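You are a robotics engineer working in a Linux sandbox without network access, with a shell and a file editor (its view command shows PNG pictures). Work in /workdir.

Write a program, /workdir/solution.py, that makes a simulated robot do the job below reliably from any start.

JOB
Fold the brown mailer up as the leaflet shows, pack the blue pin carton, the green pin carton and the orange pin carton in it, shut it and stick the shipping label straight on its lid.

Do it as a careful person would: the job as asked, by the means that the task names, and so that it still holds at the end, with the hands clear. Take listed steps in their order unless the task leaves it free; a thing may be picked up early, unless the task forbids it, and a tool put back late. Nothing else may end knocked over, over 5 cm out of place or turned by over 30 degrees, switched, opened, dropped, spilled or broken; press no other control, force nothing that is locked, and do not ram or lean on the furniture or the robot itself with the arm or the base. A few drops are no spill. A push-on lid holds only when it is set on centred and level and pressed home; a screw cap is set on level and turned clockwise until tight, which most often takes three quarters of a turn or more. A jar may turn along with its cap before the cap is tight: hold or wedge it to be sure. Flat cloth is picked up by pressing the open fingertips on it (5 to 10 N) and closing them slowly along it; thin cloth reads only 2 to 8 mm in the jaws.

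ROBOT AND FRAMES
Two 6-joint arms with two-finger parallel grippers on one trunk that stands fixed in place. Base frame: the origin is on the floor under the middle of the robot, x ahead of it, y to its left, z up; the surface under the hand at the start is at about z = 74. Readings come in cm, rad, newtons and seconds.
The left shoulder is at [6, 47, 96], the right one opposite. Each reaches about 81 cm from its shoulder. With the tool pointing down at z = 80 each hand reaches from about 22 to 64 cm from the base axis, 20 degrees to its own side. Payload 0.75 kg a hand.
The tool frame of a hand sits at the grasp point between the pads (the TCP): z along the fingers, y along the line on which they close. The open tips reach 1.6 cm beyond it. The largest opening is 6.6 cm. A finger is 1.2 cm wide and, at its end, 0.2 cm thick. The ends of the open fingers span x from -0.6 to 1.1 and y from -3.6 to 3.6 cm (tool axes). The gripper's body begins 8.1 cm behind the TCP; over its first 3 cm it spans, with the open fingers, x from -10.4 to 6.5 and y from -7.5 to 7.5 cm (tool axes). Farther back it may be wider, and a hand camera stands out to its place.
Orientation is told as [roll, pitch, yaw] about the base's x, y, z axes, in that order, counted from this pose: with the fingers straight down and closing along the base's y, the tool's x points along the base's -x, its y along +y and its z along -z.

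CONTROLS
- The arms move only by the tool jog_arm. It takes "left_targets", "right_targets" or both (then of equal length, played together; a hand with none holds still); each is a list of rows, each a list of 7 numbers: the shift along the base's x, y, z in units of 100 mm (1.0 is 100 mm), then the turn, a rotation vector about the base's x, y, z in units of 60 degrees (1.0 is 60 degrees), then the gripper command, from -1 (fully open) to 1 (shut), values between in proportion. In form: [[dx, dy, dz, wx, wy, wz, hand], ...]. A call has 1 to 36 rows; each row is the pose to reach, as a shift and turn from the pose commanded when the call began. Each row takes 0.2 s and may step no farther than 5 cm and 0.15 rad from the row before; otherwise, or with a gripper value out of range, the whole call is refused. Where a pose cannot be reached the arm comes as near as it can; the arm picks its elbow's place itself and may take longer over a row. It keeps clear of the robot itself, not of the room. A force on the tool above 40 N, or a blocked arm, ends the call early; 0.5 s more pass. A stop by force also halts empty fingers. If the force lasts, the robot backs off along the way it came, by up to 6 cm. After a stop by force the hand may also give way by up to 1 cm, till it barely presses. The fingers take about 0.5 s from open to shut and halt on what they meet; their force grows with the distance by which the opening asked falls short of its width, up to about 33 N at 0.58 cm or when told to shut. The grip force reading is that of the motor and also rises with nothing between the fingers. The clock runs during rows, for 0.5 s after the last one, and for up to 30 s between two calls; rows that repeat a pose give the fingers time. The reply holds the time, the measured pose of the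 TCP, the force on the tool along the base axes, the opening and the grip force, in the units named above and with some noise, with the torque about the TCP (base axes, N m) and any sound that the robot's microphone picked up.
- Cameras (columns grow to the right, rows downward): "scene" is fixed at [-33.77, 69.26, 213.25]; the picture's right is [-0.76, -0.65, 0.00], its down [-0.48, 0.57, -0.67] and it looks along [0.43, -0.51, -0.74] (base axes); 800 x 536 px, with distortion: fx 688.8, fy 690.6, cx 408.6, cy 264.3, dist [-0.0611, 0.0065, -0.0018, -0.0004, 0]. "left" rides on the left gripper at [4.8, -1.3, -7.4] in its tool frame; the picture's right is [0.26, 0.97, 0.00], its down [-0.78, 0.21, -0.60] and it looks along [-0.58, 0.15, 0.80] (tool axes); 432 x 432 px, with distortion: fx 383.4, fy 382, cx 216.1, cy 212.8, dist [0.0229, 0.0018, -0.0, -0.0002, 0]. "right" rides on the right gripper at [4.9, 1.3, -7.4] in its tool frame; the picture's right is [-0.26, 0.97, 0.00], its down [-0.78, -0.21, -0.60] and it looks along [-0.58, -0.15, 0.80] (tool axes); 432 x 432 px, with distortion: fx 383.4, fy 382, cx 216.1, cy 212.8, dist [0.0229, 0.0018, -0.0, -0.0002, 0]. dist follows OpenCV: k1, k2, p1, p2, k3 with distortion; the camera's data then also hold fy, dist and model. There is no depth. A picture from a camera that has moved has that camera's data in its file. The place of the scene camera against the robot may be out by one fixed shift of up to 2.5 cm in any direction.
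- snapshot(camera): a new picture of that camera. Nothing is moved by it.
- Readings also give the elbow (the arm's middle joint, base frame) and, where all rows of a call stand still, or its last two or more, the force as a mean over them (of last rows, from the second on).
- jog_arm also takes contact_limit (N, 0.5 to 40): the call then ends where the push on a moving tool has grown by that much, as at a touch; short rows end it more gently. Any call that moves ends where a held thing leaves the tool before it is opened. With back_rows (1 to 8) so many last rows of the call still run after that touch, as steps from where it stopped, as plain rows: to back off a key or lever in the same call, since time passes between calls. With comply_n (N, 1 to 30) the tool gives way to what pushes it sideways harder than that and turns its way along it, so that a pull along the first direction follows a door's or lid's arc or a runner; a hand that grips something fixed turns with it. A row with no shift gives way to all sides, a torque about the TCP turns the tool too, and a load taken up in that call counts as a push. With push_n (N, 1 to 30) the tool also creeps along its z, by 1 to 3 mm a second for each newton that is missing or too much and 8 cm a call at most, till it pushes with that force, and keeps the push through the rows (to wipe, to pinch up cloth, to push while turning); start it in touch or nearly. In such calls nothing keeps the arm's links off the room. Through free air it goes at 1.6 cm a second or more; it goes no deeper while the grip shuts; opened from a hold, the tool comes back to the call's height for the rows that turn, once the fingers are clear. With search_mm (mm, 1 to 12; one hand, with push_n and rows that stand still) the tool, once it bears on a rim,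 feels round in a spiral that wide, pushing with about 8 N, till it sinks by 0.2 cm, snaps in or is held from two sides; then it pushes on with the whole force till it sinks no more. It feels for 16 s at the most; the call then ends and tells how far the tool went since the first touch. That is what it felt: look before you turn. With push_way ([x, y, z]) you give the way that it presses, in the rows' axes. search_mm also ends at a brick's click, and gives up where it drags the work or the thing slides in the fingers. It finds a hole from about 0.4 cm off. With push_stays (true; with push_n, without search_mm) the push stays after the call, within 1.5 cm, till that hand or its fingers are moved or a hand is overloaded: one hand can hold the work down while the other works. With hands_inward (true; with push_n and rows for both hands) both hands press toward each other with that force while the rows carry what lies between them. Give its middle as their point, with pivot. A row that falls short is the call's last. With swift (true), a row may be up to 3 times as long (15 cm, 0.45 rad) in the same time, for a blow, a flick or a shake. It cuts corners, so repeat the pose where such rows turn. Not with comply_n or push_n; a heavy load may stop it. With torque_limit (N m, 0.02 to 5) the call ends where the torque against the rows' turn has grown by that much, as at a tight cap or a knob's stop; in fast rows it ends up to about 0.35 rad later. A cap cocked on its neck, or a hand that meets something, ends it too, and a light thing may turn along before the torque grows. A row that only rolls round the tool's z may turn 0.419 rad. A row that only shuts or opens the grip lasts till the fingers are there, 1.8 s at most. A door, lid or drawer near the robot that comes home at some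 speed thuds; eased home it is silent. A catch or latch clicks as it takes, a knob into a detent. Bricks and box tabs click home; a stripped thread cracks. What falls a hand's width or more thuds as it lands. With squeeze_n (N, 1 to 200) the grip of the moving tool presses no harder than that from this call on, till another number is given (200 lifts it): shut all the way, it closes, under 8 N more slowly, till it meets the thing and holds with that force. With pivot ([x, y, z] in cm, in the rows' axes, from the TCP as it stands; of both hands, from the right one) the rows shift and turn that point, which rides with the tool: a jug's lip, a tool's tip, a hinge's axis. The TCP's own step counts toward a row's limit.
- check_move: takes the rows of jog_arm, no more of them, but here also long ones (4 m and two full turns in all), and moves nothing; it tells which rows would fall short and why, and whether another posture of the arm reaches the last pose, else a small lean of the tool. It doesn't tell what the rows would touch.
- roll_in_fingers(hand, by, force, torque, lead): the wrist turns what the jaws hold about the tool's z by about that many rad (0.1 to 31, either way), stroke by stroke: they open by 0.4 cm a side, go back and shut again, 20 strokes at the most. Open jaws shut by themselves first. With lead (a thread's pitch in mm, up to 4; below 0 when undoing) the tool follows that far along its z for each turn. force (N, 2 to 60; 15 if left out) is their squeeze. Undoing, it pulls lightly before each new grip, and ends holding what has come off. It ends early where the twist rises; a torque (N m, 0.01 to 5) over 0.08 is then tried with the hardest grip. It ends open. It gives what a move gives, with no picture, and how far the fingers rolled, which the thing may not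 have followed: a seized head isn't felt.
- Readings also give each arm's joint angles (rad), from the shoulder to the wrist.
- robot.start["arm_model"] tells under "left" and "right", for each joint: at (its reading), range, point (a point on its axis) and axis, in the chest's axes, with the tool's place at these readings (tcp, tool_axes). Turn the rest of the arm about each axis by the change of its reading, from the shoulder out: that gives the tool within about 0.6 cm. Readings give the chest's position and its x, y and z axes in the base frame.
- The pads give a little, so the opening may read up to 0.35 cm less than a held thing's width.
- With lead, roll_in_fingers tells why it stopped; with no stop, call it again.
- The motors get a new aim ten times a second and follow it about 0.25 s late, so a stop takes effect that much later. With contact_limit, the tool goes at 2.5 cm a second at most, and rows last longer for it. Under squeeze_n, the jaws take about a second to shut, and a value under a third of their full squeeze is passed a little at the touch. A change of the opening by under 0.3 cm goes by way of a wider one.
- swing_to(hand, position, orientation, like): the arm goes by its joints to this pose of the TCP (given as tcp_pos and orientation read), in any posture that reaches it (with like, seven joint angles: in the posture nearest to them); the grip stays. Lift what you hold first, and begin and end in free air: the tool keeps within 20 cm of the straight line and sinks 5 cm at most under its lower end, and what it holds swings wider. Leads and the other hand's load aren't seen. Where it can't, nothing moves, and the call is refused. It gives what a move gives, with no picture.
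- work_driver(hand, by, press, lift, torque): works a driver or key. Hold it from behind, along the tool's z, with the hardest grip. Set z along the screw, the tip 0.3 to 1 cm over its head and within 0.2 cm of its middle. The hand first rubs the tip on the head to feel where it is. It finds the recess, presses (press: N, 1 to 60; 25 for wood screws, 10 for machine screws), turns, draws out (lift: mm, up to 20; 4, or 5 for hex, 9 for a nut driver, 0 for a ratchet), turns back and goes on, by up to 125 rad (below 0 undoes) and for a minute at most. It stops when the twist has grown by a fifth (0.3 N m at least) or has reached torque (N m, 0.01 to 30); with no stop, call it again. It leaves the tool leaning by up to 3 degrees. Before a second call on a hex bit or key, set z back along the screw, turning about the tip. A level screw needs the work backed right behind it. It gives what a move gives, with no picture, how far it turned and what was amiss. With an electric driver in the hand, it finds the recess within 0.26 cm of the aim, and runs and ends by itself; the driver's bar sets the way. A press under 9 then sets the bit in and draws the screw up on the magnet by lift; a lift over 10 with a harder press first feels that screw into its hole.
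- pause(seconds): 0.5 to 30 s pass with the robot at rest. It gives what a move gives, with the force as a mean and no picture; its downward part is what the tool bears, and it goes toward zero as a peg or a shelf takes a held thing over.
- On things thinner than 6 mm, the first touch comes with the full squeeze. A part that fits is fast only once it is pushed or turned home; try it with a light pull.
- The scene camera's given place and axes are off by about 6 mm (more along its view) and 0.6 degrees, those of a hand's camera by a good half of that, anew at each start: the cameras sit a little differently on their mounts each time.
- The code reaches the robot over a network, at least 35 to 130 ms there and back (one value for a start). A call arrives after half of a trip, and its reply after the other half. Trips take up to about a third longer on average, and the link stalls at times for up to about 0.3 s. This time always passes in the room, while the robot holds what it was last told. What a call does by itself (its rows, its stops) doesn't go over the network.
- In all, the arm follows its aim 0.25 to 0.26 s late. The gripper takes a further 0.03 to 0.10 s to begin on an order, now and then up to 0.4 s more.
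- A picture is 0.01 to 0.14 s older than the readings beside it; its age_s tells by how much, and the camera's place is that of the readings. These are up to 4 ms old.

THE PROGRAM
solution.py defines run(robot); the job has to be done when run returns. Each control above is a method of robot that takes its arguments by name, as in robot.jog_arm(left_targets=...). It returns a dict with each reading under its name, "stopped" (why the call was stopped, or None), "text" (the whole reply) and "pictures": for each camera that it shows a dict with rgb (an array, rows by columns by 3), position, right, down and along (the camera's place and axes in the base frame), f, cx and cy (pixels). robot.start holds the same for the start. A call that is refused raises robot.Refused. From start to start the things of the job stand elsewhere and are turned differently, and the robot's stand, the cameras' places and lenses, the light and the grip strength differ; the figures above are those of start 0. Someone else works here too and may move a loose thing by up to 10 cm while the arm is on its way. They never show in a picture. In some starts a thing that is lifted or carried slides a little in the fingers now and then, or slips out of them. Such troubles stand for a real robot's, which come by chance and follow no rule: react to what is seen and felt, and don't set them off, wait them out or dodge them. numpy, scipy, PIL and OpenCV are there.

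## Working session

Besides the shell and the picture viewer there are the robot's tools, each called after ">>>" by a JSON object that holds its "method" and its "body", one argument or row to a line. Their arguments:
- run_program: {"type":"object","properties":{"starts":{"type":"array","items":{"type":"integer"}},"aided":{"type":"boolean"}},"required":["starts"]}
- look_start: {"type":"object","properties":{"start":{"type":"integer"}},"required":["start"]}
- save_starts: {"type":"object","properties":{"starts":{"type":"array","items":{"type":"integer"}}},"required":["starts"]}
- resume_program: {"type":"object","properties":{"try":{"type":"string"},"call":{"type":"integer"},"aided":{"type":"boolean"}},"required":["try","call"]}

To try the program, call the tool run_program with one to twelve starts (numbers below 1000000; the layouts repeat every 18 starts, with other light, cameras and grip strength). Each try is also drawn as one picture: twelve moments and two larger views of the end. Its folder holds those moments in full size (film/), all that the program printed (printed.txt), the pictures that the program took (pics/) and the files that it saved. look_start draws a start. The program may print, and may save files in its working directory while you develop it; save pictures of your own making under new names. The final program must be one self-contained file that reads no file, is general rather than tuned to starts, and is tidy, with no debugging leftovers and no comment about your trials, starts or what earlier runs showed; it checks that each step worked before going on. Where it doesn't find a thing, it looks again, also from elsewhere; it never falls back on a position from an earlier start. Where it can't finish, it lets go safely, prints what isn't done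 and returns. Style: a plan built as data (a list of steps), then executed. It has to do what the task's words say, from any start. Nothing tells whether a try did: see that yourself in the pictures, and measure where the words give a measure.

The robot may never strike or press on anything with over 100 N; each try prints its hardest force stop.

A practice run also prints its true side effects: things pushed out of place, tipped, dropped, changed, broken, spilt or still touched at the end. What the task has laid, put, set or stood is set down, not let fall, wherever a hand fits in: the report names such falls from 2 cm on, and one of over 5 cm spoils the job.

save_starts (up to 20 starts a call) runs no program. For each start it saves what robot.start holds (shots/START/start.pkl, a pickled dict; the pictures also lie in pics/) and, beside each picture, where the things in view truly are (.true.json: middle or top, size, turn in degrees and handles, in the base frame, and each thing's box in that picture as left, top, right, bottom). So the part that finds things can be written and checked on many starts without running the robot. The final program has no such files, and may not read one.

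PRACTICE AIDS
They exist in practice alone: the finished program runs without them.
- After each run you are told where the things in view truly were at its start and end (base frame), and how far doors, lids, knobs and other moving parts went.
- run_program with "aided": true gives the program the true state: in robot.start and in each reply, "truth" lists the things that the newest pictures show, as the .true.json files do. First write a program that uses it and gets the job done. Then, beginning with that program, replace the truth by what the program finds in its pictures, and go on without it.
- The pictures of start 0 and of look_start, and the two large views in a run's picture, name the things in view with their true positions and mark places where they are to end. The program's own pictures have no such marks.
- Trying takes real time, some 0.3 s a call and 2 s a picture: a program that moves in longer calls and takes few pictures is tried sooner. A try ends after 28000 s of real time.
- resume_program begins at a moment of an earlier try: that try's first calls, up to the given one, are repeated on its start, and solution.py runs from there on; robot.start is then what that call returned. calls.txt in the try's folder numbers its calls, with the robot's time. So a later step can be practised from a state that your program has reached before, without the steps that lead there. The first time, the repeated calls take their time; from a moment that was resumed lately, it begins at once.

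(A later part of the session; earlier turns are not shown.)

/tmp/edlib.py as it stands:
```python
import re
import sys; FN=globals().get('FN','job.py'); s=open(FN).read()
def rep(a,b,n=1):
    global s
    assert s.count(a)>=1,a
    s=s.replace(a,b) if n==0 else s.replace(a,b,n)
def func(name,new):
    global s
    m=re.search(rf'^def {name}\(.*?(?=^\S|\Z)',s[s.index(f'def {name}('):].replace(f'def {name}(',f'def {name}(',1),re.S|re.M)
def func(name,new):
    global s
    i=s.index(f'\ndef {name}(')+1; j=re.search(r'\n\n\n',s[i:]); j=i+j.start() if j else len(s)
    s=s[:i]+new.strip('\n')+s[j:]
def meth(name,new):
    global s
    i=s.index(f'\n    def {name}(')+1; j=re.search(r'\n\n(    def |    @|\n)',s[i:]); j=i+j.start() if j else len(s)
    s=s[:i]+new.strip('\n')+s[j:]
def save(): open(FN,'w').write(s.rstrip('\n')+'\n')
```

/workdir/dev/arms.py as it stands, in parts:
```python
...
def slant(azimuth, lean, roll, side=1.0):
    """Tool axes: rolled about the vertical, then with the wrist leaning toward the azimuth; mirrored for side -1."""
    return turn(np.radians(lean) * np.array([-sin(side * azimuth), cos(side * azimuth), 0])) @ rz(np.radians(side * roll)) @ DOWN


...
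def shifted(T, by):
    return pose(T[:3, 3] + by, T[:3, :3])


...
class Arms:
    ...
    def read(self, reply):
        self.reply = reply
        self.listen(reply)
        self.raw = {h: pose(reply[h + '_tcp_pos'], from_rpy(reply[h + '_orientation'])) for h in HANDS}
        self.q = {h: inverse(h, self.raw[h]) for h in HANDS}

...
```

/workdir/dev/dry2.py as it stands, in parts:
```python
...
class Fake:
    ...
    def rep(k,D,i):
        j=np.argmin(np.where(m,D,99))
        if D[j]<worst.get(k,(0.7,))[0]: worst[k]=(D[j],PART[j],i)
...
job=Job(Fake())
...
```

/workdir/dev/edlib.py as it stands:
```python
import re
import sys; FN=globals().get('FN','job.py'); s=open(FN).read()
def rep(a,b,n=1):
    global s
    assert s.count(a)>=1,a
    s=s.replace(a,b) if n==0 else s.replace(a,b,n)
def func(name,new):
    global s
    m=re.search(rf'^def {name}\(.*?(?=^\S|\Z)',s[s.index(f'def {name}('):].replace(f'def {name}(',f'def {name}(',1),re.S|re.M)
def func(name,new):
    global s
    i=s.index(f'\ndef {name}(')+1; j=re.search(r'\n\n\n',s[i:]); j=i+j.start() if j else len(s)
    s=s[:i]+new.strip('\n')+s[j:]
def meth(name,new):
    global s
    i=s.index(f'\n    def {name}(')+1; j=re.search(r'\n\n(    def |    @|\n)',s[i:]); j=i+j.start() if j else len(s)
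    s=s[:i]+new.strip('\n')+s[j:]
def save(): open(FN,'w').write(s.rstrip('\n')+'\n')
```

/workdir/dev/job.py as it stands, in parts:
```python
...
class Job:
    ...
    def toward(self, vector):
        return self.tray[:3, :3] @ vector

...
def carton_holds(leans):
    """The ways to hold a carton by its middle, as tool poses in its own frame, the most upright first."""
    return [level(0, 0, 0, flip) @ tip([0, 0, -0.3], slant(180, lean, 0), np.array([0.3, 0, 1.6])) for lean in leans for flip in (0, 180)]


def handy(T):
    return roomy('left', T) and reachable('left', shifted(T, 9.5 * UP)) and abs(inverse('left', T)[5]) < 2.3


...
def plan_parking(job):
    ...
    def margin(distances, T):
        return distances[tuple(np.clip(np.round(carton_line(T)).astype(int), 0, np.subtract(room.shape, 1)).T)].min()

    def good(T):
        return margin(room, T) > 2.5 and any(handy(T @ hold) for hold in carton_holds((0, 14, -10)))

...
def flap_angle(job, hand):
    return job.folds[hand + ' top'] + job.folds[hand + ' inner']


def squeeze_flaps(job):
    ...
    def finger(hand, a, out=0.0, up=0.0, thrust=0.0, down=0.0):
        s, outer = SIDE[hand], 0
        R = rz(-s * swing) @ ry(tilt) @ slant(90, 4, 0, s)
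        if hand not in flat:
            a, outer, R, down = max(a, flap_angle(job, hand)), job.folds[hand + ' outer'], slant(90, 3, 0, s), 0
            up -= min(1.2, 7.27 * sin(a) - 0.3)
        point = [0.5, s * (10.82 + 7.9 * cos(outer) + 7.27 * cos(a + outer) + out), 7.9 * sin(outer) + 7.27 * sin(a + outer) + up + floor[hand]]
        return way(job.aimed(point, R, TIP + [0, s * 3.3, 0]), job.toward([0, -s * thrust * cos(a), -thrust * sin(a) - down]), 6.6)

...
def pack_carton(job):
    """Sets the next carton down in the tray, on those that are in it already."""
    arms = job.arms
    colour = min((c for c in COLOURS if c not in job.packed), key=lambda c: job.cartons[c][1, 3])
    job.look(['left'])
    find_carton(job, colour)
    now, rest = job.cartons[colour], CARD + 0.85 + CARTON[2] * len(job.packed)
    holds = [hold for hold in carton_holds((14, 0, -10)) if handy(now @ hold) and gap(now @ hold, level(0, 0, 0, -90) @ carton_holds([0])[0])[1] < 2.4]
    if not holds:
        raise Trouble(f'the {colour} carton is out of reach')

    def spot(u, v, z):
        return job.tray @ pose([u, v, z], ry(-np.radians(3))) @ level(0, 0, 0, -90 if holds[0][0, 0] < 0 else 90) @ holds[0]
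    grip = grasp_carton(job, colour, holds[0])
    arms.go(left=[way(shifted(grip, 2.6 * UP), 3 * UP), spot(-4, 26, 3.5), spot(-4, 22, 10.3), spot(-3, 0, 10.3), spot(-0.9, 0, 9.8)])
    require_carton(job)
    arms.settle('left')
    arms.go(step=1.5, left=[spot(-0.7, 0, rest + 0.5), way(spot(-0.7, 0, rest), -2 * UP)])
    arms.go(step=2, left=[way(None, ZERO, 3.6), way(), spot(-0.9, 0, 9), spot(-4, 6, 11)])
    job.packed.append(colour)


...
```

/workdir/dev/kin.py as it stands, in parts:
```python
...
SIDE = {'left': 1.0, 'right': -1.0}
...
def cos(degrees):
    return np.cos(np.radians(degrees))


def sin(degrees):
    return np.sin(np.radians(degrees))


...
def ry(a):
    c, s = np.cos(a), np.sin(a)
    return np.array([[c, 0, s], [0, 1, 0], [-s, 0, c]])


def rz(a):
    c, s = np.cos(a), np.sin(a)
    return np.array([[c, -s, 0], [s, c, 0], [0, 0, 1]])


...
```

```bash
cd /workdir/dev; cat arms.py; awk '/^def squeeze_flaps/,/^def pinch_flaps/' job_v4.py
```

```text
U, V, UP = np.eye(3)
ZERO = np.zeros(3)
STIFFNESS = np.array([75.0, 265, 227, 70, 108, 15])
PLAY = np.radians([0.3, 0.55, 0.4, 0.17, 0.1, 0.33])
TIP = np.array([0.5, 0, 1.6])
HULL = np.array([(x, s * y, z) for x, y, z in ((0.5, 3.6, 1.6), (2, 7.5, -7), (-2, 7.5, -7), (6.6, 2.5, -7.2), (-10.4, 2.2, -9.6), (-10.4, 2.2, -14.3)) for s in (1, -1)])


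class Trouble(Exception):
    """A step cannot go on as planned."""


def jacobian(hand, q):
    T, J = forward(hand, q), np.zeros((6, 6))
    for j in range(6):
        U = forward(hand, q + 1e-5 * np.eye(6)[j])
        spin = U[:3, :3] @ T[:3, :3].T
        J[:, j] = np.r_[(U[:3, 3] - T[:3, 3]) / 100, spin[2, 1], spin[0, 2], spin[1, 0]] / 1e-5
    return J


def sag(hand, q, J):
    """How far each soft joint has to be aimed beyond q to bear the arm's own weight."""
    T, shoulder, elbow, wrist = forward(hand, q, True)
    centre = T[:3, 3] - T[:3, 2] * 10
    torque = np.array([np.cross(centre - o, 7 * UP) @ J[3:, j] for j, o in enumerate([shoulder, shoulder, elbow] + [wrist] * 3)])
    torque *= [1, 1, 1.4, 1.1, 0.75, 1]
    torque[1] += np.cross(elbow - shoulder, 5.5 * UP) @ J[3:, 1]
    return torque / 100 / [55, 265, 250, 65, 130, 15]


def reachable(hand, T):
    q = inverse(hand, T)
    return q is not None and (q > Q_LOW).all() and (q < Q_HIGH).all()


def roomy(hand, T):
    """Whether the hand takes this pose with ease and clear of the robot's stand."""
    if not reachable(hand, T):
        return False
    q, hull = inverse(hand, T), apply(T, HULL)
    stretch = np.linalg.norm(T[:3, 3] - WRIST * T[:3, 2] - [6, 47 * SIDE[hand], 96])
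    return 18 < stretch < 58.5 and 0.3 < q[4] < 2.1 and abs(q[5]) < 2.9 and ((hull[:, 0] > 20.5) | (hull[:, 2] > 84.5)).all()


def joints(hand, T):
    """The joint angles for this pose, or for one close to it."""
    home, slack = unit([6, 47 * SIDE[hand], 96] - T[:3, 3] + WRIST * T[:3, 2]), np.repeat([0.005, 0.1], 3)
    for back in np.arange(0, 4.1, 0.25):
        q = inverse(hand, shifted(T, back * home))
        if q is not None and (q > Q_LOW - slack).all() and (q < Q_HIGH + slack).all():
            return np.clip(q, Q_LOW, Q_HIGH)
    raise Trouble(f'the {hand} hand cannot reach {T[:3, 3].round(1)}')


def between(A, B, t):
    return pose(A[:3, 3] + t * (B[:3, 3] - A[:3, 3]), turn(t * rotvec(B[:3, :3] @ A[:3, :3].T)) @ A[:3, :3])


def gap(A, B):
    return np.linalg.norm(A[:3, 3] - B[:3, 3]), np.linalg.norm(rotvec(B[:3, :3] @ A[:3, :3].T))


def tool(along, closing):
    z = unit(along)
    y = unit(np.asarray(closing, float) - z * np.dot(closing, z))
    return np.c_[np.cross(y, z), y, z]


def slant(azimuth, lean, roll, side=1.0):
    """Tool axes: rolled about the vertical, then with the wrist leaning toward the azimuth; mirrored for side -1."""
    return turn(np.radians(lean) * np.array([-sin(side * azimuth), cos(side * azimuth), 0])) @ rz(np.radians(side * roll)) @ DOWN


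def tip(point, R, spot=TIP):
    """The tool pose with orientation R that brings this spot of the fingers to the point."""
    return pose(np.asarray(point, float) - R @ spot, R)


def shifted(T, by):
    return pose(T[:3, 3] + by, T[:3, :3])


def way(pose=None, push=None, width=None):
    """A waypoint: tool pose, force to exert there and opening of the jaws; None keeps what was."""
    return pose, push, width


class Arms:
    """Drives both soft arms along waypoints, making up for sag, joint friction and the forces they are to exert."""

    def __init__(self, robot):
        self.robot, self.options, self.unsure, self.clicks = robot, {}, set(), 0
        self.offset = {h: np.zeros(6) for h in HANDS}
        self.bias = {h: np.zeros(6) for h in HANDS}
        self.read(robot.start)
        self.aim = {h: self.at(h) for h in HANDS}
        self.push = {h: ZERO for h in HANDS}
        self.width = {h: min(self.opening(h), 6.6) for h in HANDS}
        self.command = {h: pose(forward(h, q + sag(h, q, jacobian(h, q)))[:3, 3], DOWN) for h, q in self.q.items()}

    def read(self, reply):
        self.reply = reply
        self.listen(reply)
        self.raw = {h: pose(reply[h + '_tcp_pos'], from_rpy(reply[h + '_orientation'])) for h in HANDS}
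        self.q = {h: inverse(h, self.raw[h]) for h in HANDS}

    def listen(self, reply):
        self.clicks += ''.join(re.findall(r'heard:.*', reply.get('text', ''))).count('click')

    def at(self, hand):
        return forward(hand, self.q[hand] + self.offset[hand])

    def opening(self, hand):
        return self.reply[hand + '_grip_width']

    def force(self, hand):
        return np.array(self.reply[hand + '_ft_force'])

    def pause(self, seconds):
        self.read(self.robot.pause(seconds=seconds))

    def go(self, step=3.5, angle=0.12, hold=0, free=False, **paths):
        """Plays the hands' waypoints together, at most step cm and angle rad a row; free moves go swiftly by the joints."""
        if free:
            step, angle = 6.0, 0.24
            self.bias.update({h: np.zeros(6) for h in paths})
        paths = {h: [way(w) if isinstance(w, np.ndarray) else w for w in (p if isinstance(p, list) else [p])] for h, p in paths.items()}
        now = {h: (self.aim[h], self.push[h], self.width[h]) for h in HANDS}
        rows = {h: [] for h in HANDS}
        for i in range(max(map(len, paths.values()))):
            goal = {h: tuple(a if b is None else np.asarray(b, float) for a, b in zip(now[h], (paths.get(h, [])[i:] or [way()])[0])) for h in HANDS}
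            track = {h: self.track(h, now[h][0], goal[h][0], free) for h in HANDS}
            pace = [np.max([gap(track[h](t), track[h](t + 0.25)) for t in (0, 0.25, 0.5, 0.75)], 0) * 4 / [step, angle] for h in HANDS]
            count = int(max(np.max(pace), *(np.linalg.norm(goal[h][1] - now[h][1]) / 6 for h in HANDS)) - 1e-6) + 1
            for h in HANDS:
                (_, f0, w0), (_, f1, w1) = now[h], goal[h]
                rows[h] += [(track[h](t), f0 + t * (f1 - f0), w0 + t * (w1 - w0)) for t in np.arange(1, count + 1) / count]
            now = goal
        commands = [self.commands(h, rows[h] + rows[h][-1:] * hold, h in paths) for h in HANDS]
        for h in HANDS:
            self.aim[h], self.push[h], self.width[h] = now[h]
        self.play([dict(zip(HANDS, row)) for row in zip(*commands)], free)
        if free:
            self.realign(self.unsure & set(paths))

    def realign(self, hands):
        """After a stop the commanded pose is only estimated; a clear miss of the next free move mends the estimate."""
        self.unsure -= hands
        for h in hands:
            miss = (self.at(h) - self.aim[h])[:3, 3]
            if np.linalg.norm(miss) > 0.55:
                self.command[h] = shifted(self.command[h], 0.7 * miss)

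    @staticmethod
    def track(hand, A, B, by_joints):
        if not by_joints:
            return lambda t: between(A, B, t)
        qa, qb = joints(hand, A), joints(hand, B)

        def at(t):
            return pose(A[:3, 3] + t * (B[:3, 3] - A[:3, 3]), forward(hand, qa + t * (qb - qa))[:3, :3])
        return at

    def commands(self, hand, rows, moving):
        last_q, last_push, play, out = self.q[hand] + self.offset[hand], self.push[hand], np.zeros(6), []
        for T, push, width in rows:
            q = joints(hand, T)
            J = jacobian(hand, q)
            if moving:
                play = np.clip(play + 3 * (q - last_q) + J[:3].T @ (push - last_push) / STIFFNESS, -PLAY, PLAY)
            last_q, last_push = q, push
            lead = play + sag(hand, q, J) + self.bias[hand] + J[:3].T @ push / STIFFNESS
            out.append((forward(hand, q - self.offset[hand] + lead), float(np.clip(1 - width / 3.3, -1, 1))))
        return out

    def spread(self, rows, swift):
        """The rows, with more between them where a step is longer than the arms take."""
        limit, last, out = np.array([4.8, 0.145]) * (3 if swift else 1), self.command, []
        for row in rows:
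            count = int(max(np.max(gap(last[h], row[h][0]) / limit) for h in HANDS)) + 1
            out += [{h: (between(last[h], row[h][0], t), row[h][1]) for h in HANDS} for t in np.arange(1, count + 1) / count]
            last = {h: row[h][0] for h in HANDS}
        return out

    def play(self, rows, swift):
        """Sends the rows. A call that ends because something has left the jaws is taken up again: the steps check their holds."""
        resumes = 0
        while rows:
            rows = self.spread(rows, swift)
            part = rows[:36]
            targets = {h + '_targets': [self.target(h, *row[h]) for row in part] for h in HANDS}
            self.read(self.robot.jog_arm(**targets, swift=swift, **self.options))
            self.options, self.command, stop = {}, {h: part[-1][h][0] for h in HANDS}, self.reply['stopped']
            if not stop:
                rows = rows[36:]
                continue
            self.command, self.unsure, resumes = {h: self.holding(h) for h in HANDS}, set(HANDS), resumes + 1
            if 'left the tool' not in stop or resumes > 3:
                for h in HANDS:
                    self.aim[h], self.push[h] = self.at(h), ZERO
                raise Trouble(f'the arms were stopped: {stop}')
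            rows, swift = rows[min(int(re.search(r'row (\d+)', stop + ' row 1').group(1)), len(part)) - 1:], True

    def target(self, hand, T, grip):
        start = self.command[hand]
        return [*map(float, (T[:3, 3] - start[:3, 3]) / 10), *map(float, rotvec(T[:3, :3] @ start[:3, :3].T) / np.radians(60)), grip]

    def holding(self, hand):
        """The command under which the arm stays where it is read, with the force that is read."""
        q = self.q[hand]
        J = jacobian(hand, q)
        return forward(hand, q + sag(hand, q, J) - J.T @ np.r_[self.force(hand), self.reply[hand + '_ft_torque']] / STIFFNESS)

    def settle(self, *hands, within=0.25):
        """Corrects what is left between aim and reading while the hands hang free."""
        off = [h for h in hands if gap(self.at(h), self.aim[h])[0] > within]
        for h in off:
            self.bias[h] = self.bias[h] + 0.75 * (inverse(h, self.aim[h]) - self.offset[h] - self.q[h])
        if off:
            self.go(**{h: self.aim[h] for h in off})
def squeeze_flaps(job):
    """Presses on the edges of both side flaps at once, so that they buckle up at their inner creases."""
    arms, floor = job.arms, dict.fromkeys(HANDS, 0.0)
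    flat = [h for h in HANDS if flap_angle(job, h) < 9]

    def finger(hand, a, out=0.0, up=0.0, thrust=0.0, down=0.0):
        s, outer, lean = SIDE[hand], 0, np.interp(a, (40, 75), (20, 8))
        if hand not in flat:
            a, outer, lean, down = max(a, flap_angle(job, hand)), job.folds[hand + ' outer'], 3, 0
            up -= min(1.2, 7.27 * sin(a) - 0.3)
        point = [0.5, s * (10.82 + 7.9 * cos(outer) + 7.27 * cos(a + outer) + out), 7.9 * sin(outer) + 7.27 * sin(a + outer) + up + floor[hand]]
        return way(job.aimed(point, slant(90, lean, 0, s), TIP + [0, s * 3.3, 0]), job.toward([0, -s * thrust * cos(a), -thrust * sin(a) - down]), 6.6)

    def firm():
        return (arms.force('left') - arms.force('right')) @ job.toward(V) > 12
    if flat:
        arms.go(free=True, **{h: finger(h, 0, 1.3, 5) for h in HANDS})
        floor.update(touch_down(job, 6.6, **{h: finger(h, 0, 1.3)[0] for h in flat}))
    graze, reached = (1.5, 3.0)[job.attempt % 2], 0
    arms.go(step=0.35, hold=1, **{h: [finger(h, 0, 1.3, down=graze), finger(h, 0, -0.2, thrust=3, down=graze), finger(h, 0, thrust=10, down=graze + 1)]
                                  for h in HANDS})
    if firm() or len(flat) < 2:
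        job.tray = job.tray @ pose(V * np.mean([(arms.at(h) - arms.aim[h])[:3, 3] @ job.toward(V) for h in HANDS]))
        arms.go(hold=2, **{h: way(arms.at(h), finger(h, 0, thrust=10, down=12)[1]) for h in HANDS})
        arms.go(step=0.4, **{h: [finger(h, 0, thrust=15, down=2), finger(h, 0, up=0.1, thrust=16), finger(h, 12, thrust=19, down=-1)] for h in HANDS})
        arms.pause(2)
        reached = 12
    for stage in (((25, 22), (36, 22), (47, 21)), ((57, 18), (67, 15), (77, 12))):
        if firm():
            arms.go(step=0.9, **{h: [finger(h, a, thrust=force) for a, force in stage] for h in HANDS})
            reached = stage[-1][0] - 5
    away = 9.5 - 7.27 * cos(reached)
    arms.go(step=2, **{h: [finger(h, reached, 0.5, 0.4), finger(h, reached, away, 0.6), finger(h, reached, away, 4)] for h in HANDS})
    job.look(HANDS, 'flaps', {h + ' inner': max(0.64 * reached - 14, flap_angle(job, h)) for h in HANDS})
    for hand in HANDS:
        if flap_angle(job, hand) < 17:
            raise Trouble(f'the {hand} flap has not come up')


def pinch_flaps(job, hands, u, lean):
```

```bash
cd /workdir/dev; cat v5.py dev2.py mk2.py tr.sh build.py; grep -n "Q_LOW\|Q_HIGH" kin.py; ls /workdir; ls -d /workdir/*/091* | head -20
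```

```text
# python3 v5.py [-p] RUN[:i,j]...   refits logged looks
exec(open('/workdir/dev/vb.py').read().split("if __name__")[0]); exec(open('/workdir/dev/job.py').read())
ab=lambda k:k if ' ' not in k else k[0].upper()+''.join(w[0] for w in k.split()[1:])
_fit=fit_mailer; FITS=[]
def fit_mailer(*a,**k): FITS.append(_fit(*a,**k)); return FITS[-1]
ims=[]; show='-p' in sys.argv; steps=[a[1:] for a in sys.argv if a[0]=='+']
for spec in [a for a in sys.argv[1:] if a[0] not in '-+']:
    run,_,idx=spec.partition(':'); L,B,pics=load_looks(run)
    for i in (map(int,idx.split(',')) if idx else range(len(L))):
        e=L[i]
        if steps and not any(s in e['step'] for s in steps): continue
        P=pics(e); job=Job.__new__(Job); job.tray,job.folds=e['prior'][0],dict(e['prior'][1]); FITS.clear(); t=time.time()
        ok=job.locate(P,e["expected"],0.06); fit=min(FITS,key=lambda f:f.flaw); Bt,f,fresh=e['true']
        o=f'{run} {i} {e["step"]} n={len(FITS)} {time.time()-t:.1f}s ok={ok} flaw={fit.flaw:.3f} m={fit.matched} sh={fit.share:.2f}'
        if Bt is None: print(o,' '.join(f'{ab(k)}={v:.0f}' for k,v in fit.folds.items() if abs(v)>4))
        else: print(o,fit.tray[:2,3]-Bt[:2,3],f'y{heading(fit.tray)-heading(Bt):.1f}',' '.join(f'{ab(k)}={f[k]:.0f}{fit.folds[k]-f[k]:+.0f}({fit.spread[k]:.1f})' for k in sorted(fresh) if abs(fit.folds[k]-f[k])>4 or k in('front','back') and f[k]>5))
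        if show: ims+=[overlay(p,fit) for p in P]
if show: sheet(ims,min(3,len(ims)),1.25 if len(ims)<4 else 1)


import pickle, builtins, sys, traceback
np.set_printoptions(precision=2,suppress=True,linewidth=200)
_out=open('out.txt','w')
def print(*a,**k): builtins.print(*a,file=_out,flush=True,**k)
SHORT={'front wall':'front','back wall':'back','lid':'lid','tuck flap':'tuck'}
for _s in HANDS:
    for _n,_k in(('outer wall','outer'),('wall top','top'),('inner wall','inner'),('front ear','front ear'),('back ear','back ear'),('lid wing','wing')): SHORT[_s+' '+_n]=_s+' '+_k
ab=lambda k:k if ' ' not in k else k[0].upper()+''.join(w[0] for w in k.split()[1:])
class Tap:
    def __init__(s,robot): s.r=robot; s.start=robot.start; s.Refused=robot.Refused; s.n=0; s.truth={t['name']:t for t in robot.start.get('truth',[])}; s.fresh=set()
    def __getattr__(s,n):
        def f(**k):
            r=getattr(s.r,n)(**k); s.n+=1; s.truth.update({t['name']:t for t in r.get('truth',[])}); s.fresh={t['name'] for t in r.get('truth',[])}
            extra=[l for l in r['text'].split('\n') if l.strip() and not l.startswith(('left_','right_','chest','clock','left joints','right joints','stops so'))]
            if extra and n!='snapshot': print('   !',s.n,extra)
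            return r
        return f
def truth_of(R):
    t=R.truth; m=t.get('brown mailer')
    if m is None: return None,{},set()
    return level(m['centre'][0],m['centre'][1],74.0,(m['yaw']+270)%360-180),{k:t['brown mailer '+n]['now'] for n,k in SHORT.items() if 'brown mailer '+n in t},{k for n,k in SHORT.items() if 'brown mailer '+n in R.fresh}
_go=Arms.go
def go(s,**k):
    fr=sys._getframe(1); name=fr.f_code.co_name
    try: _go(s,**k)
    finally:
        if name not in('photograph','settle'):
            R=s.robot; o=f' .[{R.n}] {name}:{fr.f_lineno-JOB0}'
            for h in HANDS:
                if h in k or s.push[h].any(): o+=f' {h[0]}: e{(s.at(h)[:3,3]-s.aim[h][:3,3]).round(1)} F{s.force(h).round(0)} w{s.opening(h)}'
            B,f,fresh=truth_of(R)
            if B is not None: o+=f" | {B[:2,3]} y{heading(B):.0f} t{R.truth['brown mailer']['tilt']:.0f} "+' '.join(f"{ab(k)}{'=' if k in fresh else '~'}{v:.0f}" for k,v in f.items() if abs(v)>1.5)
            print(o)
Arms.go=go
LOOKS=[]; _locate=Job.locate; _fit=fit_mailer; FITS=[]
def fit_mailer(*a,**k): FITS.append(_fit(*a,**k)); return FITS[-1]
def locate(job,pictures,expected,*more):
    prior=(job.tray,dict(job.folds)); FITS.clear(); ok=_locate(job,pictures,expected,*more); B,f,fresh=truth_of(job.robot); fit=min(FITS,key=lambda f:f.flaw)
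    LOOKS.append(dict(step=job.step,call=job.robot.n,pics=[(p.camera.hand,p.rgb,p.q) for p in pictures],prior=prior,expected=expected,true=(B,f,fresh),ok=ok,fit=tuple(fit._replace(folds=dict(fit.folds)))))
    o=f'LOOK {len(LOOKS)-1} [{job.robot.n}] {"".join(p.camera.hand[0] for p in pictures)} ok={ok} flaw={fit.flaw:.3f} m={fit.matched} sh={fit.share:.2f}'
    if B is None: print(o,fit.tray[:2,3],f'y{heading(fit.tray):.1f}',' '.join(f'{ab(k)}={v:.0f}' for k,v in fit.folds.items() if abs(v)>4)); return ok
    e=fit.tray[:2,3]-B[:2,3]; ey=heading(fit.tray)-heading(B); ef={k:fit.folds[k]-f[k] for k in fresh}
    print(o,f'e{e} y{ey:.1f}',' '.join(f'{ab(k)}={f[k]:.0f}{v:+.0f}' for k,v in sorted(ef.items()) if abs(v)>4 or k in('front','back')))
    if OVERRIDE:
        if not ok or np.linalg.norm(e)>1.2 or abs(ey)>3: job.tray=B; job.folds={**prior[1],**expected,**{k:f[k] for k in fresh}}; print('   OVERRIDE pose'); ok=True
        for k,v in ef.items():
            if abs(job.folds[k]-f[k])>(3 if k=='front' else 8): job.folds[k]=f[k]; print('   OVERRIDE',k)
    return ok
Job.locate=locate
_fb=find_block; BLOCKS=[]
def find_block(pictures,name,size,middle,span):
    T=_fb(pictures,name,size,middle,span); t=TAP.truth.get('shipping label' if name=='label' else name+' pin carton')
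    BLOCKS.append(dict(call=TAP.n,pics=[(p.camera.hand,p.rgb,p.q) for p in pictures],args=(name,size,middle,span),T=T,true=t))
    print('BLOCK',len(BLOCKS)-1,name,None if T is None else (T[:2,3],round(heading(T))),t and (t['centre'],(t['yaw']+90*(name=='label')+90)%180-90,t['tilt'])); return T
_fit_block=fit_block
def fit_block(pictures,name,size,T,*r):
    o=_fit_block(pictures,name,size,T,*r); t=TAP.truth.get(name+' pin carton')
    if r: BLOCKS.append(dict(call=TAP.n,pics=[(p.camera.hand,p.rgb,p.q) for p in pictures],args=(name,size,T),T=o[0],true=t)); print('HOVER',len(BLOCKS)-1,name,T[:2,3],o[0][:2,3],round(heading(o[0])),np.round(o[1:],2),t and (t['centre'],(t['yaw']+90)%180-90))
    return o
def run(robot):
    global TAP
    RESUME=min(RESUMES,key=lambda r:abs(r[0]-robot.start['clock'])) if RESUMES and robot.start['clock']>1 else None
    if RESUME: Camera.__init__=lambda *a:None
    tap=TAP=Tap(robot); job=Job(tap); a=job.arms; marks={}
    if RESUME:
        tap.n,da,dj,dc,tr=pickle.loads(RESUME[1]); a.__dict__.update(da); job.__dict__.update(dj); tap.truth={**tr,**tap.truth}
        for h in HANDS: job.cameras[h].__dict__.update(dc[h])
    def cams(): return {h:{**c.__dict__,'lens':{k:v for k,v in c.lens.items() if k!='rgb'},'open_view':np.asarray(c.open_view).astype(bool)} for h,c in job.cameras.items()}
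    def mark(n):
        marks[n]=pickle.dumps((tap.n,{k:v for k,v in a.__dict__.items() if k not in('robot','reply','raw','q')},{k:v for k,v in job.__dict__.items() if k not in('arms','robot','cameras')},cams(),tap.truth))
        print('==',n,'call',tap.n,'t',a.reply['clock']); job.step=n
    class Halt(BaseException): pass
    names=['_'.join([p.action.__name__]+[str(x).replace(' ','') for x in p.args]) for p in PLAN]
    names=[n+('' if n not in names[:i] else str(names[:i].count(n)+1)) for i,n in enumerate(names)]
    def wrap(n,p):
        def f(job,*a):
            mark(n+'+'*sum(k.rstrip('+')==n for k in marks))
            if n==STOP: raise Halt
            try: globals()[p.action.__name__](job,*a)
            except (Trouble,robot.Refused) as e:
                if RETRY or p.action.__name__ in('make_room','pack_carton'): raise
                print('FAIL',e); mark('fail'); raise Halt
            if n=='survey': print('lane',job.lane,{h:np.degrees(a_.offset[h]).round(1) for h in HANDS})
        f.__name__=p.action.__name__; return p._replace(action=f)
    a_=a; first=names.index(RESUME[2].rstrip('+')) if RESUME else 0
    try:
        undone=carry_out(job,[wrap(n,p) for n,p in zip(names,PLAN)][:first+NSTEPS],first)
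        if undone: print('GAVE UP'); mark('fail'); job.holder=None; attempt(job,recover)
        else: mark('end')
        if undone or first+NSTEPS>=len(PLAN): attempt(job,stand_clear)
    except Halt: pass
    except Exception:
        print('CRASH',traceback.format_exc()[-600:]); mark('fail')
    finally: pickle.dump(marks,open('marks.pkl','wb')); pickle.dump((cams(),LOOKS,BLOCKS),open('looks.pkl','wb'))
# python3 mk2.py [override] [retry] [% stop] [# nsteps] [@ TRY:mark[:first] ...] [+ extra.py]
import sys,pickle,glob,re
a=sys.argv[1:]; res=[]; stop=None; extra=''; n=99
if '+' in a: i=a.index('+'); extra=open(a[i+1]).read(); a=a[:i]+a[i+2:]
if '%' in a: i=a.index('%'); stop=a[i+1]; a=a[:i]+a[i+2:]
if 'n' in a: i=a.index('n'); n=int(a[i+1]); a=a[:i]+a[i+2:]
if '@' in a:
    i=a.index('@')
    for spec in a[i+1:]:
        t,m,*first=spec.split(':'); first=(first or [m])[0]
        d=sorted(glob.glob(f'/workdir/runs/{t}')+glob.glob(f'/workdir/runs/{t}_*'))[0]; M=pickle.load(open(d+'/marks.pkl','rb'))
        st=list(pickle.loads(M[m])); snaps={int(l.split()[0].rstrip(':.')) for l in open(d+'/calls.txt') if 'snapshot' in l}
        while st[0] in snaps: st[0]-=1
        clock=float(re.search(rf'^== {re.escape(m)} call \d+ t (\S+)',open(d+'/out.txt').read(),re.M).group(1))
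        res.append((clock,pickle.dumps(tuple(st)),first)); print('try',d.split('/')[-1],'call',st[0],'t',clock)
    a=a[:i]
lib=''.join(open(f).read() for f in ['kin.py','arms.py','model.py','see.py'])
open('/workdir/solution.py','w').write(f'RESUMES={res!r}; STOP={stop!r}; NSTEPS={n}; OVERRIDE={"override" in a}; RETRY={"retry" in a}; JOB0={lib.count(chr(10))+1}\n'+lib+open('job.py').read().replace('def carry_out(job, plan):','def carry_out(job, plan, first=0):').replace('index, failures = 0,','index, failures = first,')+extra+open('dev2.py').read())
#!/bin/bash
for d in /workdir/runs/$1*; do echo "## ${d##*/}"; awk '/^==/{s=$2;c=$4} /^LOOK/&&/ok=False/{print "   ",s,substr($0,1,60)} !/^( \.|==|LOOK|BLOCK|HOVER|lane)/&&!/heard: click, click/{print "  ",s,c":",substr($0,1,130)}' $d/out.txt; done
import sys
parts=[open('/workdir/dev/'+f).read() for f in ['kin.py','arms.py','model.py','see.py','job.py']]
open(sys.argv[1] if len(sys.argv)>1 else '/workdir/solution.py','w').write(''.join(parts))
16:Q_LOW = np.array([-3.054, -1.815, 0.035, -3.054, -1.832, -3.054])
17:Q_HIGH = np.array([3.054, 1.221, 3.106, 3.054, 2.199, 3.054])
dev
mont.py
pics
runs
shots
solution.py
start0
/workdir/runs/091_start19
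/workdir/runs/091_start22
/workdir/runs/091_start25
/workdir/runs/091_start28
/workdir/runs/091_start30
/workdir/runs/091_start31
/workdir/runs/091_start32
/workdir/runs/091_start33
/workdir/runs/091_start34
/workdir/runs/091_start35
/workdir/runs/091_start38
/workdir/runs/091_start41
```

```bash
cd /workdir/dev; cp job.py job_v5.py; cp see.py see_v5.py; cat > e1.py <<'EOF'
FN='job.py'; exec(open('edlib.py').read())
rep('''        s, outer = SIDE[hand], 0
        R = rz(-s * swing) @ ry(tilt) @ slant(90, 4, 0, s)
        if hand not in flat:
            a, outer, R, down = max(a, flap_angle(job, hand)), job.folds[hand + ' outer'], slant(90, 3, 0, s), 0
            up -= min(1.2, 7.27 * sin(a) - 0.3)
''','''        s, outer, R, inward = SIDE[hand], 0, rz(-SIDE[hand] * swing) @ ry(tilt), thrust * cos(a)
        if hand not in flat:
            a, outer, R, down = max(a, flap_angle(job, hand)), job.folds[hand + ' outer'], np.eye(3), 0
            up, thrust = up - min(1.2, 7.27 * sin(a) - 0.3), inward / cos(a)
        R = R @ slant(90, np.interp(a, (12, 50), (4, -25)), 0, s)
''')
rep("(((25, 22), (36, 22), (47, 21)), ((57, 18), (67, 15), (77, 12)))","(((25, 19), (36, 17), (47, 15)), ((57, 12), (67, 9), (77, 7)))")
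rep('''@ job.toward(V) > 12
''','''@ job.toward(V) > 10
''')
rep("carton_holds((14, 0, -10)) if handy","carton_holds((14, 0, -10, 25, -25, 35, -35)) if handy")
rep('''        return margin(room, T) > 2.5 and any(handy(T @ hold) for hold in carton_holds((0, 14, -10)))''',
'''        return margin(room, T) > 2.5 and any(all(handy(shifted(T @ hold, by)) for by in (U, -U, V, -V)) for hold in carton_holds((0, 14, -10)))''')
save()
EOF
python3 e1.py; (python3 dry2.py 2 | tail -8) & (python3 dry2.py 4 | tail -8); wait; grep -h "^== squeeze" ../runs/091_start{22,30,19,28,38}/out.txt | head -30; python3 mk2.py retry % start_back @ 091_start22:squeeze_flaps 091_start30:squeeze_flaps 091_start19:squeeze_flaps 091_start28:squeeze_flaps 091_start38:squeeze_flaps
```

```text
  #43 start_back/start_back:403 n=22: [l green 0.4 stub@15]
  #50 crease_back/crease_back:426 n=4: [l lim 0.0 [ 0.3  1.2  1.   1.3  1.  -2. ]@3]
  #102 flatten_top/flatten_top:655 n=18: [r sing 0.2 @7]
  #110 flatten_top/flatten_top:662 n=11: [r sing 0.2 @9]
  #157 flatten_top/flatten_top:655 n=18: [l sing 0.2 @8]
  #159 flatten_top/flatten_top:660 n=4: [l sing 0.2 @3]
  #165 flatten_top/flatten_top:662 n=11: [l sing 0.2 @8]
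end 572
  #44 start_back/start_back:404 n=12: [r lim 0.0 [0.5 1.1 0.9 0.8 1.7 0.6]@0]
  #72 fold_ear/fold_ear:541 n=16: [r feeder 0.5 stub@15]
  #73 fold_ear/fold_ear:542 n=3: [r lim 0.0 [0.5 1.2 0.8 1.  1.1 1.8]@2]
  #74 fold_ear/fold_ear:543 n=35: [r lim 0.0 [0.5 1.1 0.9 1.  1.1 1.8]@0]
  #157 flatten_top/flatten_top:655 n=18: [l sing 0.2 @8]
  #159 flatten_top/flatten_top:660 n=4: [l sing 0.2 @3]
  #165 flatten_top/flatten_top:662 n=11: [l sing 0.2 @8]
end 572
== squeeze_flaps call 71 t 83.1
== squeeze_flaps call 66 t 76.2
== squeeze_flaps+ call 88 t 102.2
== squeeze_flaps++ call 105 t 133.7
== squeeze_flaps+++ call 137 t 172.4
== squeeze_flaps++++ call 154 t 203.7
== squeeze_flaps+++++ call 171 t 235.3
== squeeze_flaps++++++ call 204 t 274.5
== squeeze_flaps+++++++ call 233 t 318.7
== squeeze_flaps call 69 t 75.2
== squeeze_flaps+ call 106 t 117.3
== squeeze_flaps++ call 124 t 151.1
== squeeze_flaps+++ call 155 t 198.2
== squeeze_flaps++++ call 185 t 242.7
== squeeze_flaps+++++ call 216 t 287.9
== squeeze_flaps++++++ call 233 t 319.7
== squeeze_flaps+++++++ call 265 t 365.8
== squeeze_flaps call 85 t 94.8
== squeeze_flaps+ call 109 t 123.9
== squeeze_flaps++ call 146 t 168.3
== squeeze_flaps+++ call 175 t 213.4
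== squeeze_flaps++++ call 210 t 255.7
== squeeze_flaps+++++ call 240 t 301.9
== squeeze_flaps++++++ call 277 t 345.7
== squeeze_flaps+++++++ call 307 t 391.2
== squeeze_flaps call 61 t 71.2
== squeeze_flaps+ call 100 t 116.4
== squeeze_flaps++ call 124 t 148.9
== squeeze_flaps+++ call 161 t 194.4
== squeeze_flaps++++ call 191 t 241.2
try 091_start22 call 69 t 83.1
try 091_start30 call 64 t 76.2
try 091_start19 call 67 t 75.2
try 091_start28 call 83 t 94.8
try 091_start38 call 59 t 71.2
```

>>> {"method": "resume_program", "body": {
  "try": "091_start22",
  "call": 69,
  "aided": true
}}

```text
start 22: the program ran to its end; ended at 108 s after 17 calls; force stops 0; side effects: none; picture: runs/092_start22/film.png
truly, at the start (base frame, cm): brown mailer middle [34.8, -12.6, 74.1], turned -123.0 degrees; blue pin carton middle [26.9, 18.6, 74.8], turned 12.0 degrees; brown mailer inside top [35.1, -12.8, 74.3], turned -123.0 degrees; green pin carton middle [45.5, 21.8, 74.8], turned 12.0 degrees; orange pin carton middle [37.5, 40.9, 74.8], turned -131.0 degrees; shipping label middle [50.0, -43.7, 81.5], turned -75.0 degrees; brown mailer back wall middle [42.6, -17.7, 74.1], turned to -0.0 degrees (shut 90.0, open 0.0); brown mailer lid middle [50.3, -22.6, 74.1], turned to -0.0 degrees (shut 90.0, open 0.0); brown mailer right back ear middle [35.4, -28.5, 74.1], turned to 0.0 degrees (shut 90.0, open 0.0); brown mailer right lid wing middle [43.5, -33.0, 74.1], turned to 0.0 degrees (shut 90.0, open 0.0); brown mailer right outer wall middle [26.9, -24.8, 74.1], turned to -0.0 degrees (shut 90.0, open 0.0); brown mailer tuck flap middle [57.7, -27.4, 74.1], turned to -0.0 degrees (shut 90.0, open 0.0); brown mailer left back ear middle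 [49.6, -6.6, 74.1], turned to 0.0 degrees (shut 90.0, open 0.0); brown mailer right wall top middle [24.8, -28.1, 74.1], turned to 0.0 degrees (shut 90.0, open 0.0); brown mailer left lid wing middle [57.0, -12.1, 74.1], turned to 0.0 degrees (shut 90.0, open 0.0); label feeder middle [52.5, -43.0, 77.7], turned -75.0 degrees
truly, at the end (base frame, cm): brown mailer middle [33.0, 4.3, 74.2], turned -92.0 degrees; blue pin carton middle [26.3, 42.1, 74.8], turned 29.0 degrees; brown mailer inside top [33.4, 4.3, 74.3], turned -92.0 degrees; green pin carton middle [48.3, 36.3, 74.8], turned -1.0 degrees; orange pin carton middle [37.5, 40.9, 74.8], turned -131.0 degrees; shipping label middle [50.0, -43.7, 81.5], turned -75.0 degrees; brown mailer right inner wall middle [32.3, -17.5, 76.2], turned to 33.8 degrees (shut 90.0, open 0.0); brown mailer left inner wall middle [33.6, 26.1, 76.1], turned to 32.9 degrees (shut 90.0, open 0.0); brown mailer right wall top middle [32.4, -14.2, 74.2], turned to 0.3 degrees (shut 90.0, open 0.0); brown mailer left wall top middle [33.5, 22.8, 74.2], turned to 0.1 degrees (shut 90.0, open 0.0); brown mailer right outer wall middle [32.6, -10.2, 74.2], turned to -0.0 degrees (shut 90.0, open 0.0); brown mailer left outer wall middle [33.4, 18.8, 74.2], turned to 0.0 degrees (shut 90.0, open 0.0); brown mailer right front ear middle [23.4, -8.5, 74.2], turned to 0.1 degrees (shut 90.0, open 0.0); brown mailer left front ear middle [24.2, 17.6, 74.2], turned to 0.1 degrees (shut 90.0, open 0.0); brown mailer right back ear middle [41.8, -9.0, 74.2], turned to 0.1 degrees (shut 90.0, open 0.0); brown mailer left back ear middle [42.5, 17.0, 74.2], turned to 0.2 degrees (shut 90.0, open 0.0)
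truly, parts that move: brown mailer back wall turns from 90 (shut) to 0 (open) degrees: -0 at the start, -0 to -0 on the way, -0 at the end; brown mailer lid turns from 90 (shut) to 0 (open) degrees: -0 at the start, -0 to -0 on the way, -0 at the end; brown mailer right back ear turns from 90 (shut) to 0 (open) degrees: 0 at the start, -0.1 to 0.1 on the way, 0.1 at the end; brown mailer right lid wing turns from 90 (shut) to 0 (open) degrees: 0 at the start, 0 to 0.1 on the way, 0.1 at the end; brown mailer right outer wall turns from 90 (shut) to 0 (open) degrees: -0 at the start, -0.1 to -0 on the way, -0 at the end; brown mailer tuck flap turns from 90 (shut) to 0 (open) degrees: -0 at the start, -0 to -0 on the way, -0 at the end; brown mailer left back ear turns from 90 (shut) to 0 (open) degrees: 0 at the start, 0 to 0.2 on the way, 0.2 at the end; brown mailer right wall top turns from 90 (shut) to 0 (open) degrees: 0 at the start, 0 to 10.1 on the way, 0.3 at the end
```

>>> {"method": "resume_program", "body": {
  "try": "091_start30",
  "call": 64,
  "aided": true
}}

```text
start 30: the program ran to its end; ended at 99 s after 15 calls; force stops 0; side effects: none; picture: runs/093_start30/film.png
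truly, at the start (base frame, cm): brown mailer middle [29.1, -18.3, 74.1], turned -120.0 degrees; blue pin carton middle [31.7, 16.6, 74.8], turned 175.0 degrees; brown mailer inside top [29.5, -18.5, 74.3], turned -120.0 degrees; green pin carton middle [36.1, 23.2, 74.8], turned -6.0 degrees; orange pin carton middle [38.7, 31.1, 74.8], turned 174.0 degrees; shipping label middle [45.0, -49.7, 81.5], turned -93.0 degrees; brown mailer back wall middle [37.2, -23.0, 74.1], turned to -0.0 degrees (shut 90.0, open 0.0); brown mailer lid middle [45.1, -27.5, 74.1], turned to -0.0 degrees (shut 90.0, open 0.0); brown mailer left front ear middle [27.6, -2.5, 74.1], turned to -0.0 degrees (shut 90.0, open 0.0); brown mailer left back ear middle [43.5, -11.6, 74.1], turned to 0.0 degrees (shut 90.0, open 0.0); brown mailer right back ear middle [30.6, -34.2, 74.1], turned to 0.0 degrees (shut 90.0, open 0.0); brown mailer left inner wall middle [40.2, 1.1, 74.1], turned to 0.0 degrees (shut 90.0, open 0.0); brown mailer left outer wall middle [36.3, -5.8, 74.1], turned to -0.0 degrees (shut 90.0, open 0.0); brown mailer left wall top middle [38.3, -2.3, 74.1], turned to 0.0 degrees (shut 90.0, open 0.0); brown mailer left lid wing middle [51.2, -16.7, 74.1], turned to 0.0 degrees (shut 90.0, open 0.0); brown mailer front wall middle [21.1, -13.7, 74.1], turned to -0.0 degrees (shut 90.0, open 0.0)
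truly, at the end (base frame, cm): brown mailer middle [32.5, 2.1, 74.2], turned -93.0 degrees; blue pin carton middle [54.3, 39.8, 74.8], turned 150.0 degrees; brown mailer inside top [32.9, 2.1, 74.3], turned -93.0 degrees; green pin carton middle [36.2, 45.7, 74.8], turned -1.0 degrees; orange pin carton middle [38.2, 37.8, 74.8], turned 180.0 degrees; shipping label middle [45.0, -49.7, 81.5], turned -93.0 degrees; brown mailer right inner wall middle [31.4, -19.6, 76.3], turned to 35.7 degrees (shut 90.0, open 0.0); brown mailer left inner wall middle [33.7, 23.8, 76.2], turned to 33.7 degrees (shut 90.0, open 0.0); brown mailer right wall top middle [31.5, -16.4, 74.2], turned to 0.6 degrees (shut 90.0, open 0.0); brown mailer left wall top middle [33.5, 20.5, 74.2], turned to 0.4 degrees (shut 90.0, open 0.0); brown mailer right front ear middle [22.7, -10.4, 74.2], turned to 0.2 degrees (shut 90.0, open 0.0); brown mailer right outer wall middle [31.8, -12.4, 74.2], turned to 0.0 degrees (shut 90.0, open 0.0); brown mailer left outer wall middle [33.3, 16.6, 74.2], turned to -0.0 degrees (shut 90.0, open 0.0); brown mailer left front ear middle [24.1, 15.6, 74.2], turned to 0.0 degrees (shut 90.0, open 0.0); brown mailer right back ear middle [41.0, -11.4, 74.2], turned to 0.1 degrees (shut 90.0, open 0.0); brown mailer left back ear middle [42.4, 14.6, 74.2], turned to 0.2 degrees (shut 90.0, open 0.0)
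truly, parts that move: brown mailer back wall turns from 90 (shut) to 0 (open) degrees: -0 at the start, -0 to -0 on the way, -0 at the end; brown mailer lid turns from 90 (shut) to 0 (open) degrees: -0 at the start, -0 to -0 on the way, -0 at the end; brown mailer left front ear turns from 90 (shut) to 0 (open) degrees: -0 at the start, -0 to -0 on the way, 0 at the end; brown mailer left back ear turns from 90 (shut) to 0 (open) degrees: 0 at the start, 0 to 0.2 on the way, 0.2 at the end; brown mailer right back ear turns from 90 (shut) to 0 (open) degrees: 0 at the start, 0 to 0.1 on the way, 0.1 at the end; brown mailer left inner wall turns from 90 (shut) to 0 (open) degrees: 0 at the start, -0.1 to 72.2 on the way, 33.7 at the end; brown mailer left outer wall turns from 90 (shut) to 0 (open) degrees: -0 at the start, -0.1 to -0 on the way, -0 at the end; brown mailer left wall top turns from 90 (shut) to 0 (open) degrees: 0 at the start, 0 to 10.7 on the way, 0.4 at the end
```

>>> {"method": "resume_program", "body": {
  "try": "091_start19",
  "call": 67,
  "aided": true
}}

```text
start 19: the program ran to its end; ended at 99 s after 16 calls; force stops 0; side effects: none; picture: runs/094_start19/film.png
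truly, at the start (base frame, cm): brown mailer middle [33.9, -4.5, 74.1], turned -116.0 degrees; blue pin carton middle [53.7, 19.5, 74.8], turned -32.0 degrees; brown mailer inside top [34.2, -4.7, 74.3], turned -116.0 degrees; green pin carton middle [44.9, 31.0, 74.8], turned -2.0 degrees; orange pin carton middle [33.7, 45.5, 74.8], turned -48.0 degrees; shipping label middle [36.4, -45.0, 81.5], turned -81.0 degrees; brown mailer left inner wall middle [43.8, 15.6, 74.1], turned to 0.0 degrees (shut 90.0, open 0.0); brown mailer left front ear middle [31.4, 11.2, 74.1], turned to -0.0 degrees (shut 90.0, open 0.0); brown mailer left wall top middle [42.1, 12.0, 74.1], turned to 0.0 degrees (shut 90.0, open 0.0); brown mailer back wall middle [42.2, -8.7, 74.1], turned to -0.0 degrees (shut 90.0, open 0.0); brown mailer left outer wall middle [40.3, 8.5, 74.1], turned to -0.0 degrees (shut 90.0, open 0.0); brown mailer front wall middle [25.5, -0.4, 74.1], turned to -0.0 degrees (shut 90.0, open 0.0); brown mailer right outer wall middle [27.4, -17.5, 74.1], turned to -0.0 degrees (shut 90.0, open 0.0); brown mailer right back ear middle [36.3, -20.2, 74.1], turned to 0.0 degrees (shut 90.0, open 0.0); brown mailer right front ear middle [19.9, -12.1, 74.1], turned to -0.0 degrees (shut 90.0, open 0.0); brown mailer right wall top middle [25.6, -21.1, 74.1], turned to 0.0 degrees (shut 90.0, open 0.0)
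truly, at the end (base frame, cm): brown mailer middle [32.3, 3.1, 74.2], turned -92.0 degrees; blue pin carton middle [55.3, 44.7, 74.8], turned -29.0 degrees; brown mailer inside top [32.7, 3.1, 74.3], turned -92.0 degrees; green pin carton middle [49.1, 36.7, 74.8], turned 1.0 degrees; orange pin carton middle [33.7, 45.5, 74.8], turned -48.0 degrees; shipping label middle [36.4, -45.0, 81.5], turned -81.0 degrees; brown mailer right inner wall middle [31.6, -18.7, 76.2], turned to 33.3 degrees (shut 90.0, open 0.0); brown mailer left inner wall middle [33.1, 24.9, 76.2], turned to 33.6 degrees (shut 90.0, open 0.0); brown mailer right wall top middle [31.7, -15.4, 74.2], turned to 0.3 degrees (shut 90.0, open 0.0); brown mailer left wall top middle [33.0, 21.6, 74.2], turned to 0.4 degrees (shut 90.0, open 0.0); brown mailer right front ear middle [22.7, -9.6, 74.2], turned to 0.1 degrees (shut 90.0, open 0.0); brown mailer right outer wall middle [31.8, -11.4, 74.2], turned to 0.0 degrees (shut 90.0, open 0.0); brown mailer left outer wall middle [32.8, 17.6, 74.2], turned to -0.0 degrees (shut 90.0, open 0.0); brown mailer left front ear middle [23.6, 16.4, 74.2], turned to 0.1 degrees (shut 90.0, open 0.0); brown mailer right back ear middle [41.0, -10.2, 74.2], turned to 0.1 degrees (shut 90.0, open 0.0); brown mailer left back ear middle [42.0, 15.8, 74.2], turned to 0.1 degrees (shut 90.0, open 0.0)
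truly, parts that move: brown mailer left inner wall turns from 90 (shut) to 0 (open) degrees: 0 at the start, 0 to 71.8 on the way, 33.6 at the end; brown mailer left front ear turns from 90 (shut) to 0 (open) degrees: -0 at the start, -0 to 0.1 on the way, 0.1 at the end; brown mailer left wall top turns from 90 (shut) to 0 (open) degrees: 0 at the start, 0 to 10.5 on the way, 0.4 at the end; brown mailer back wall turns from 90 (shut) to 0 (open) degrees: -0 at the start, -0 to -0 on the way, -0 at the end; brown mailer left outer wall turns from 90 (shut) to 0 (open) degrees: -0 at the start, -0.1 to -0 on the way, -0 at the end; brown mailer front wall turns from 90 (shut) to 0 (open) degrees: -0 at the start, -0 to -0 on the way, -0 at the end; brown mailer right outer wall turns from 90 (shut) to 0 (open) degrees: -0 at the start, -0.1 to -0 on the way, 0 at the end; brown mailer right back ear turns from 90 (shut) to 0 (open) degrees: 0 at the start, -0.1 to 0.1 on the way, 0.1 at the end
```

```bash
cd /workdir/dev; ls ../runs | tail -3; for d in $(ls -d ../runs/* | tail -3); do echo "## $d"; grep -c . $d/out.txt; grep "^==\|flap has\|LOOK" $d/out.txt | cut -c1-150; done
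```

```text
092_start22
093_start30
094_start19
## ../runs/092_start22
15
== squeeze_flaps call 69 t 83.1
LOOK 0 [86] lr ok=True flaw=0.008 m=369 sh=0.93 e[-0.5  -0.08] y0.9 
== start_back call 86 t 108.1
## ../runs/093_start30
14
== squeeze_flaps call 64 t 76.2
LOOK 0 [79] lr ok=True flaw=0.012 m=355 sh=0.90 e[-0.06  0.27] y0.4 
== start_back call 79 t 98.6
## ../runs/094_start19
15
== squeeze_flaps call 67 t 75.2
LOOK 0 [83] lr ok=True flaw=0.023 m=366 sh=0.91 e[ 0.35 -0.01] y-0.6 
== start_back call 83 t 98.7
```

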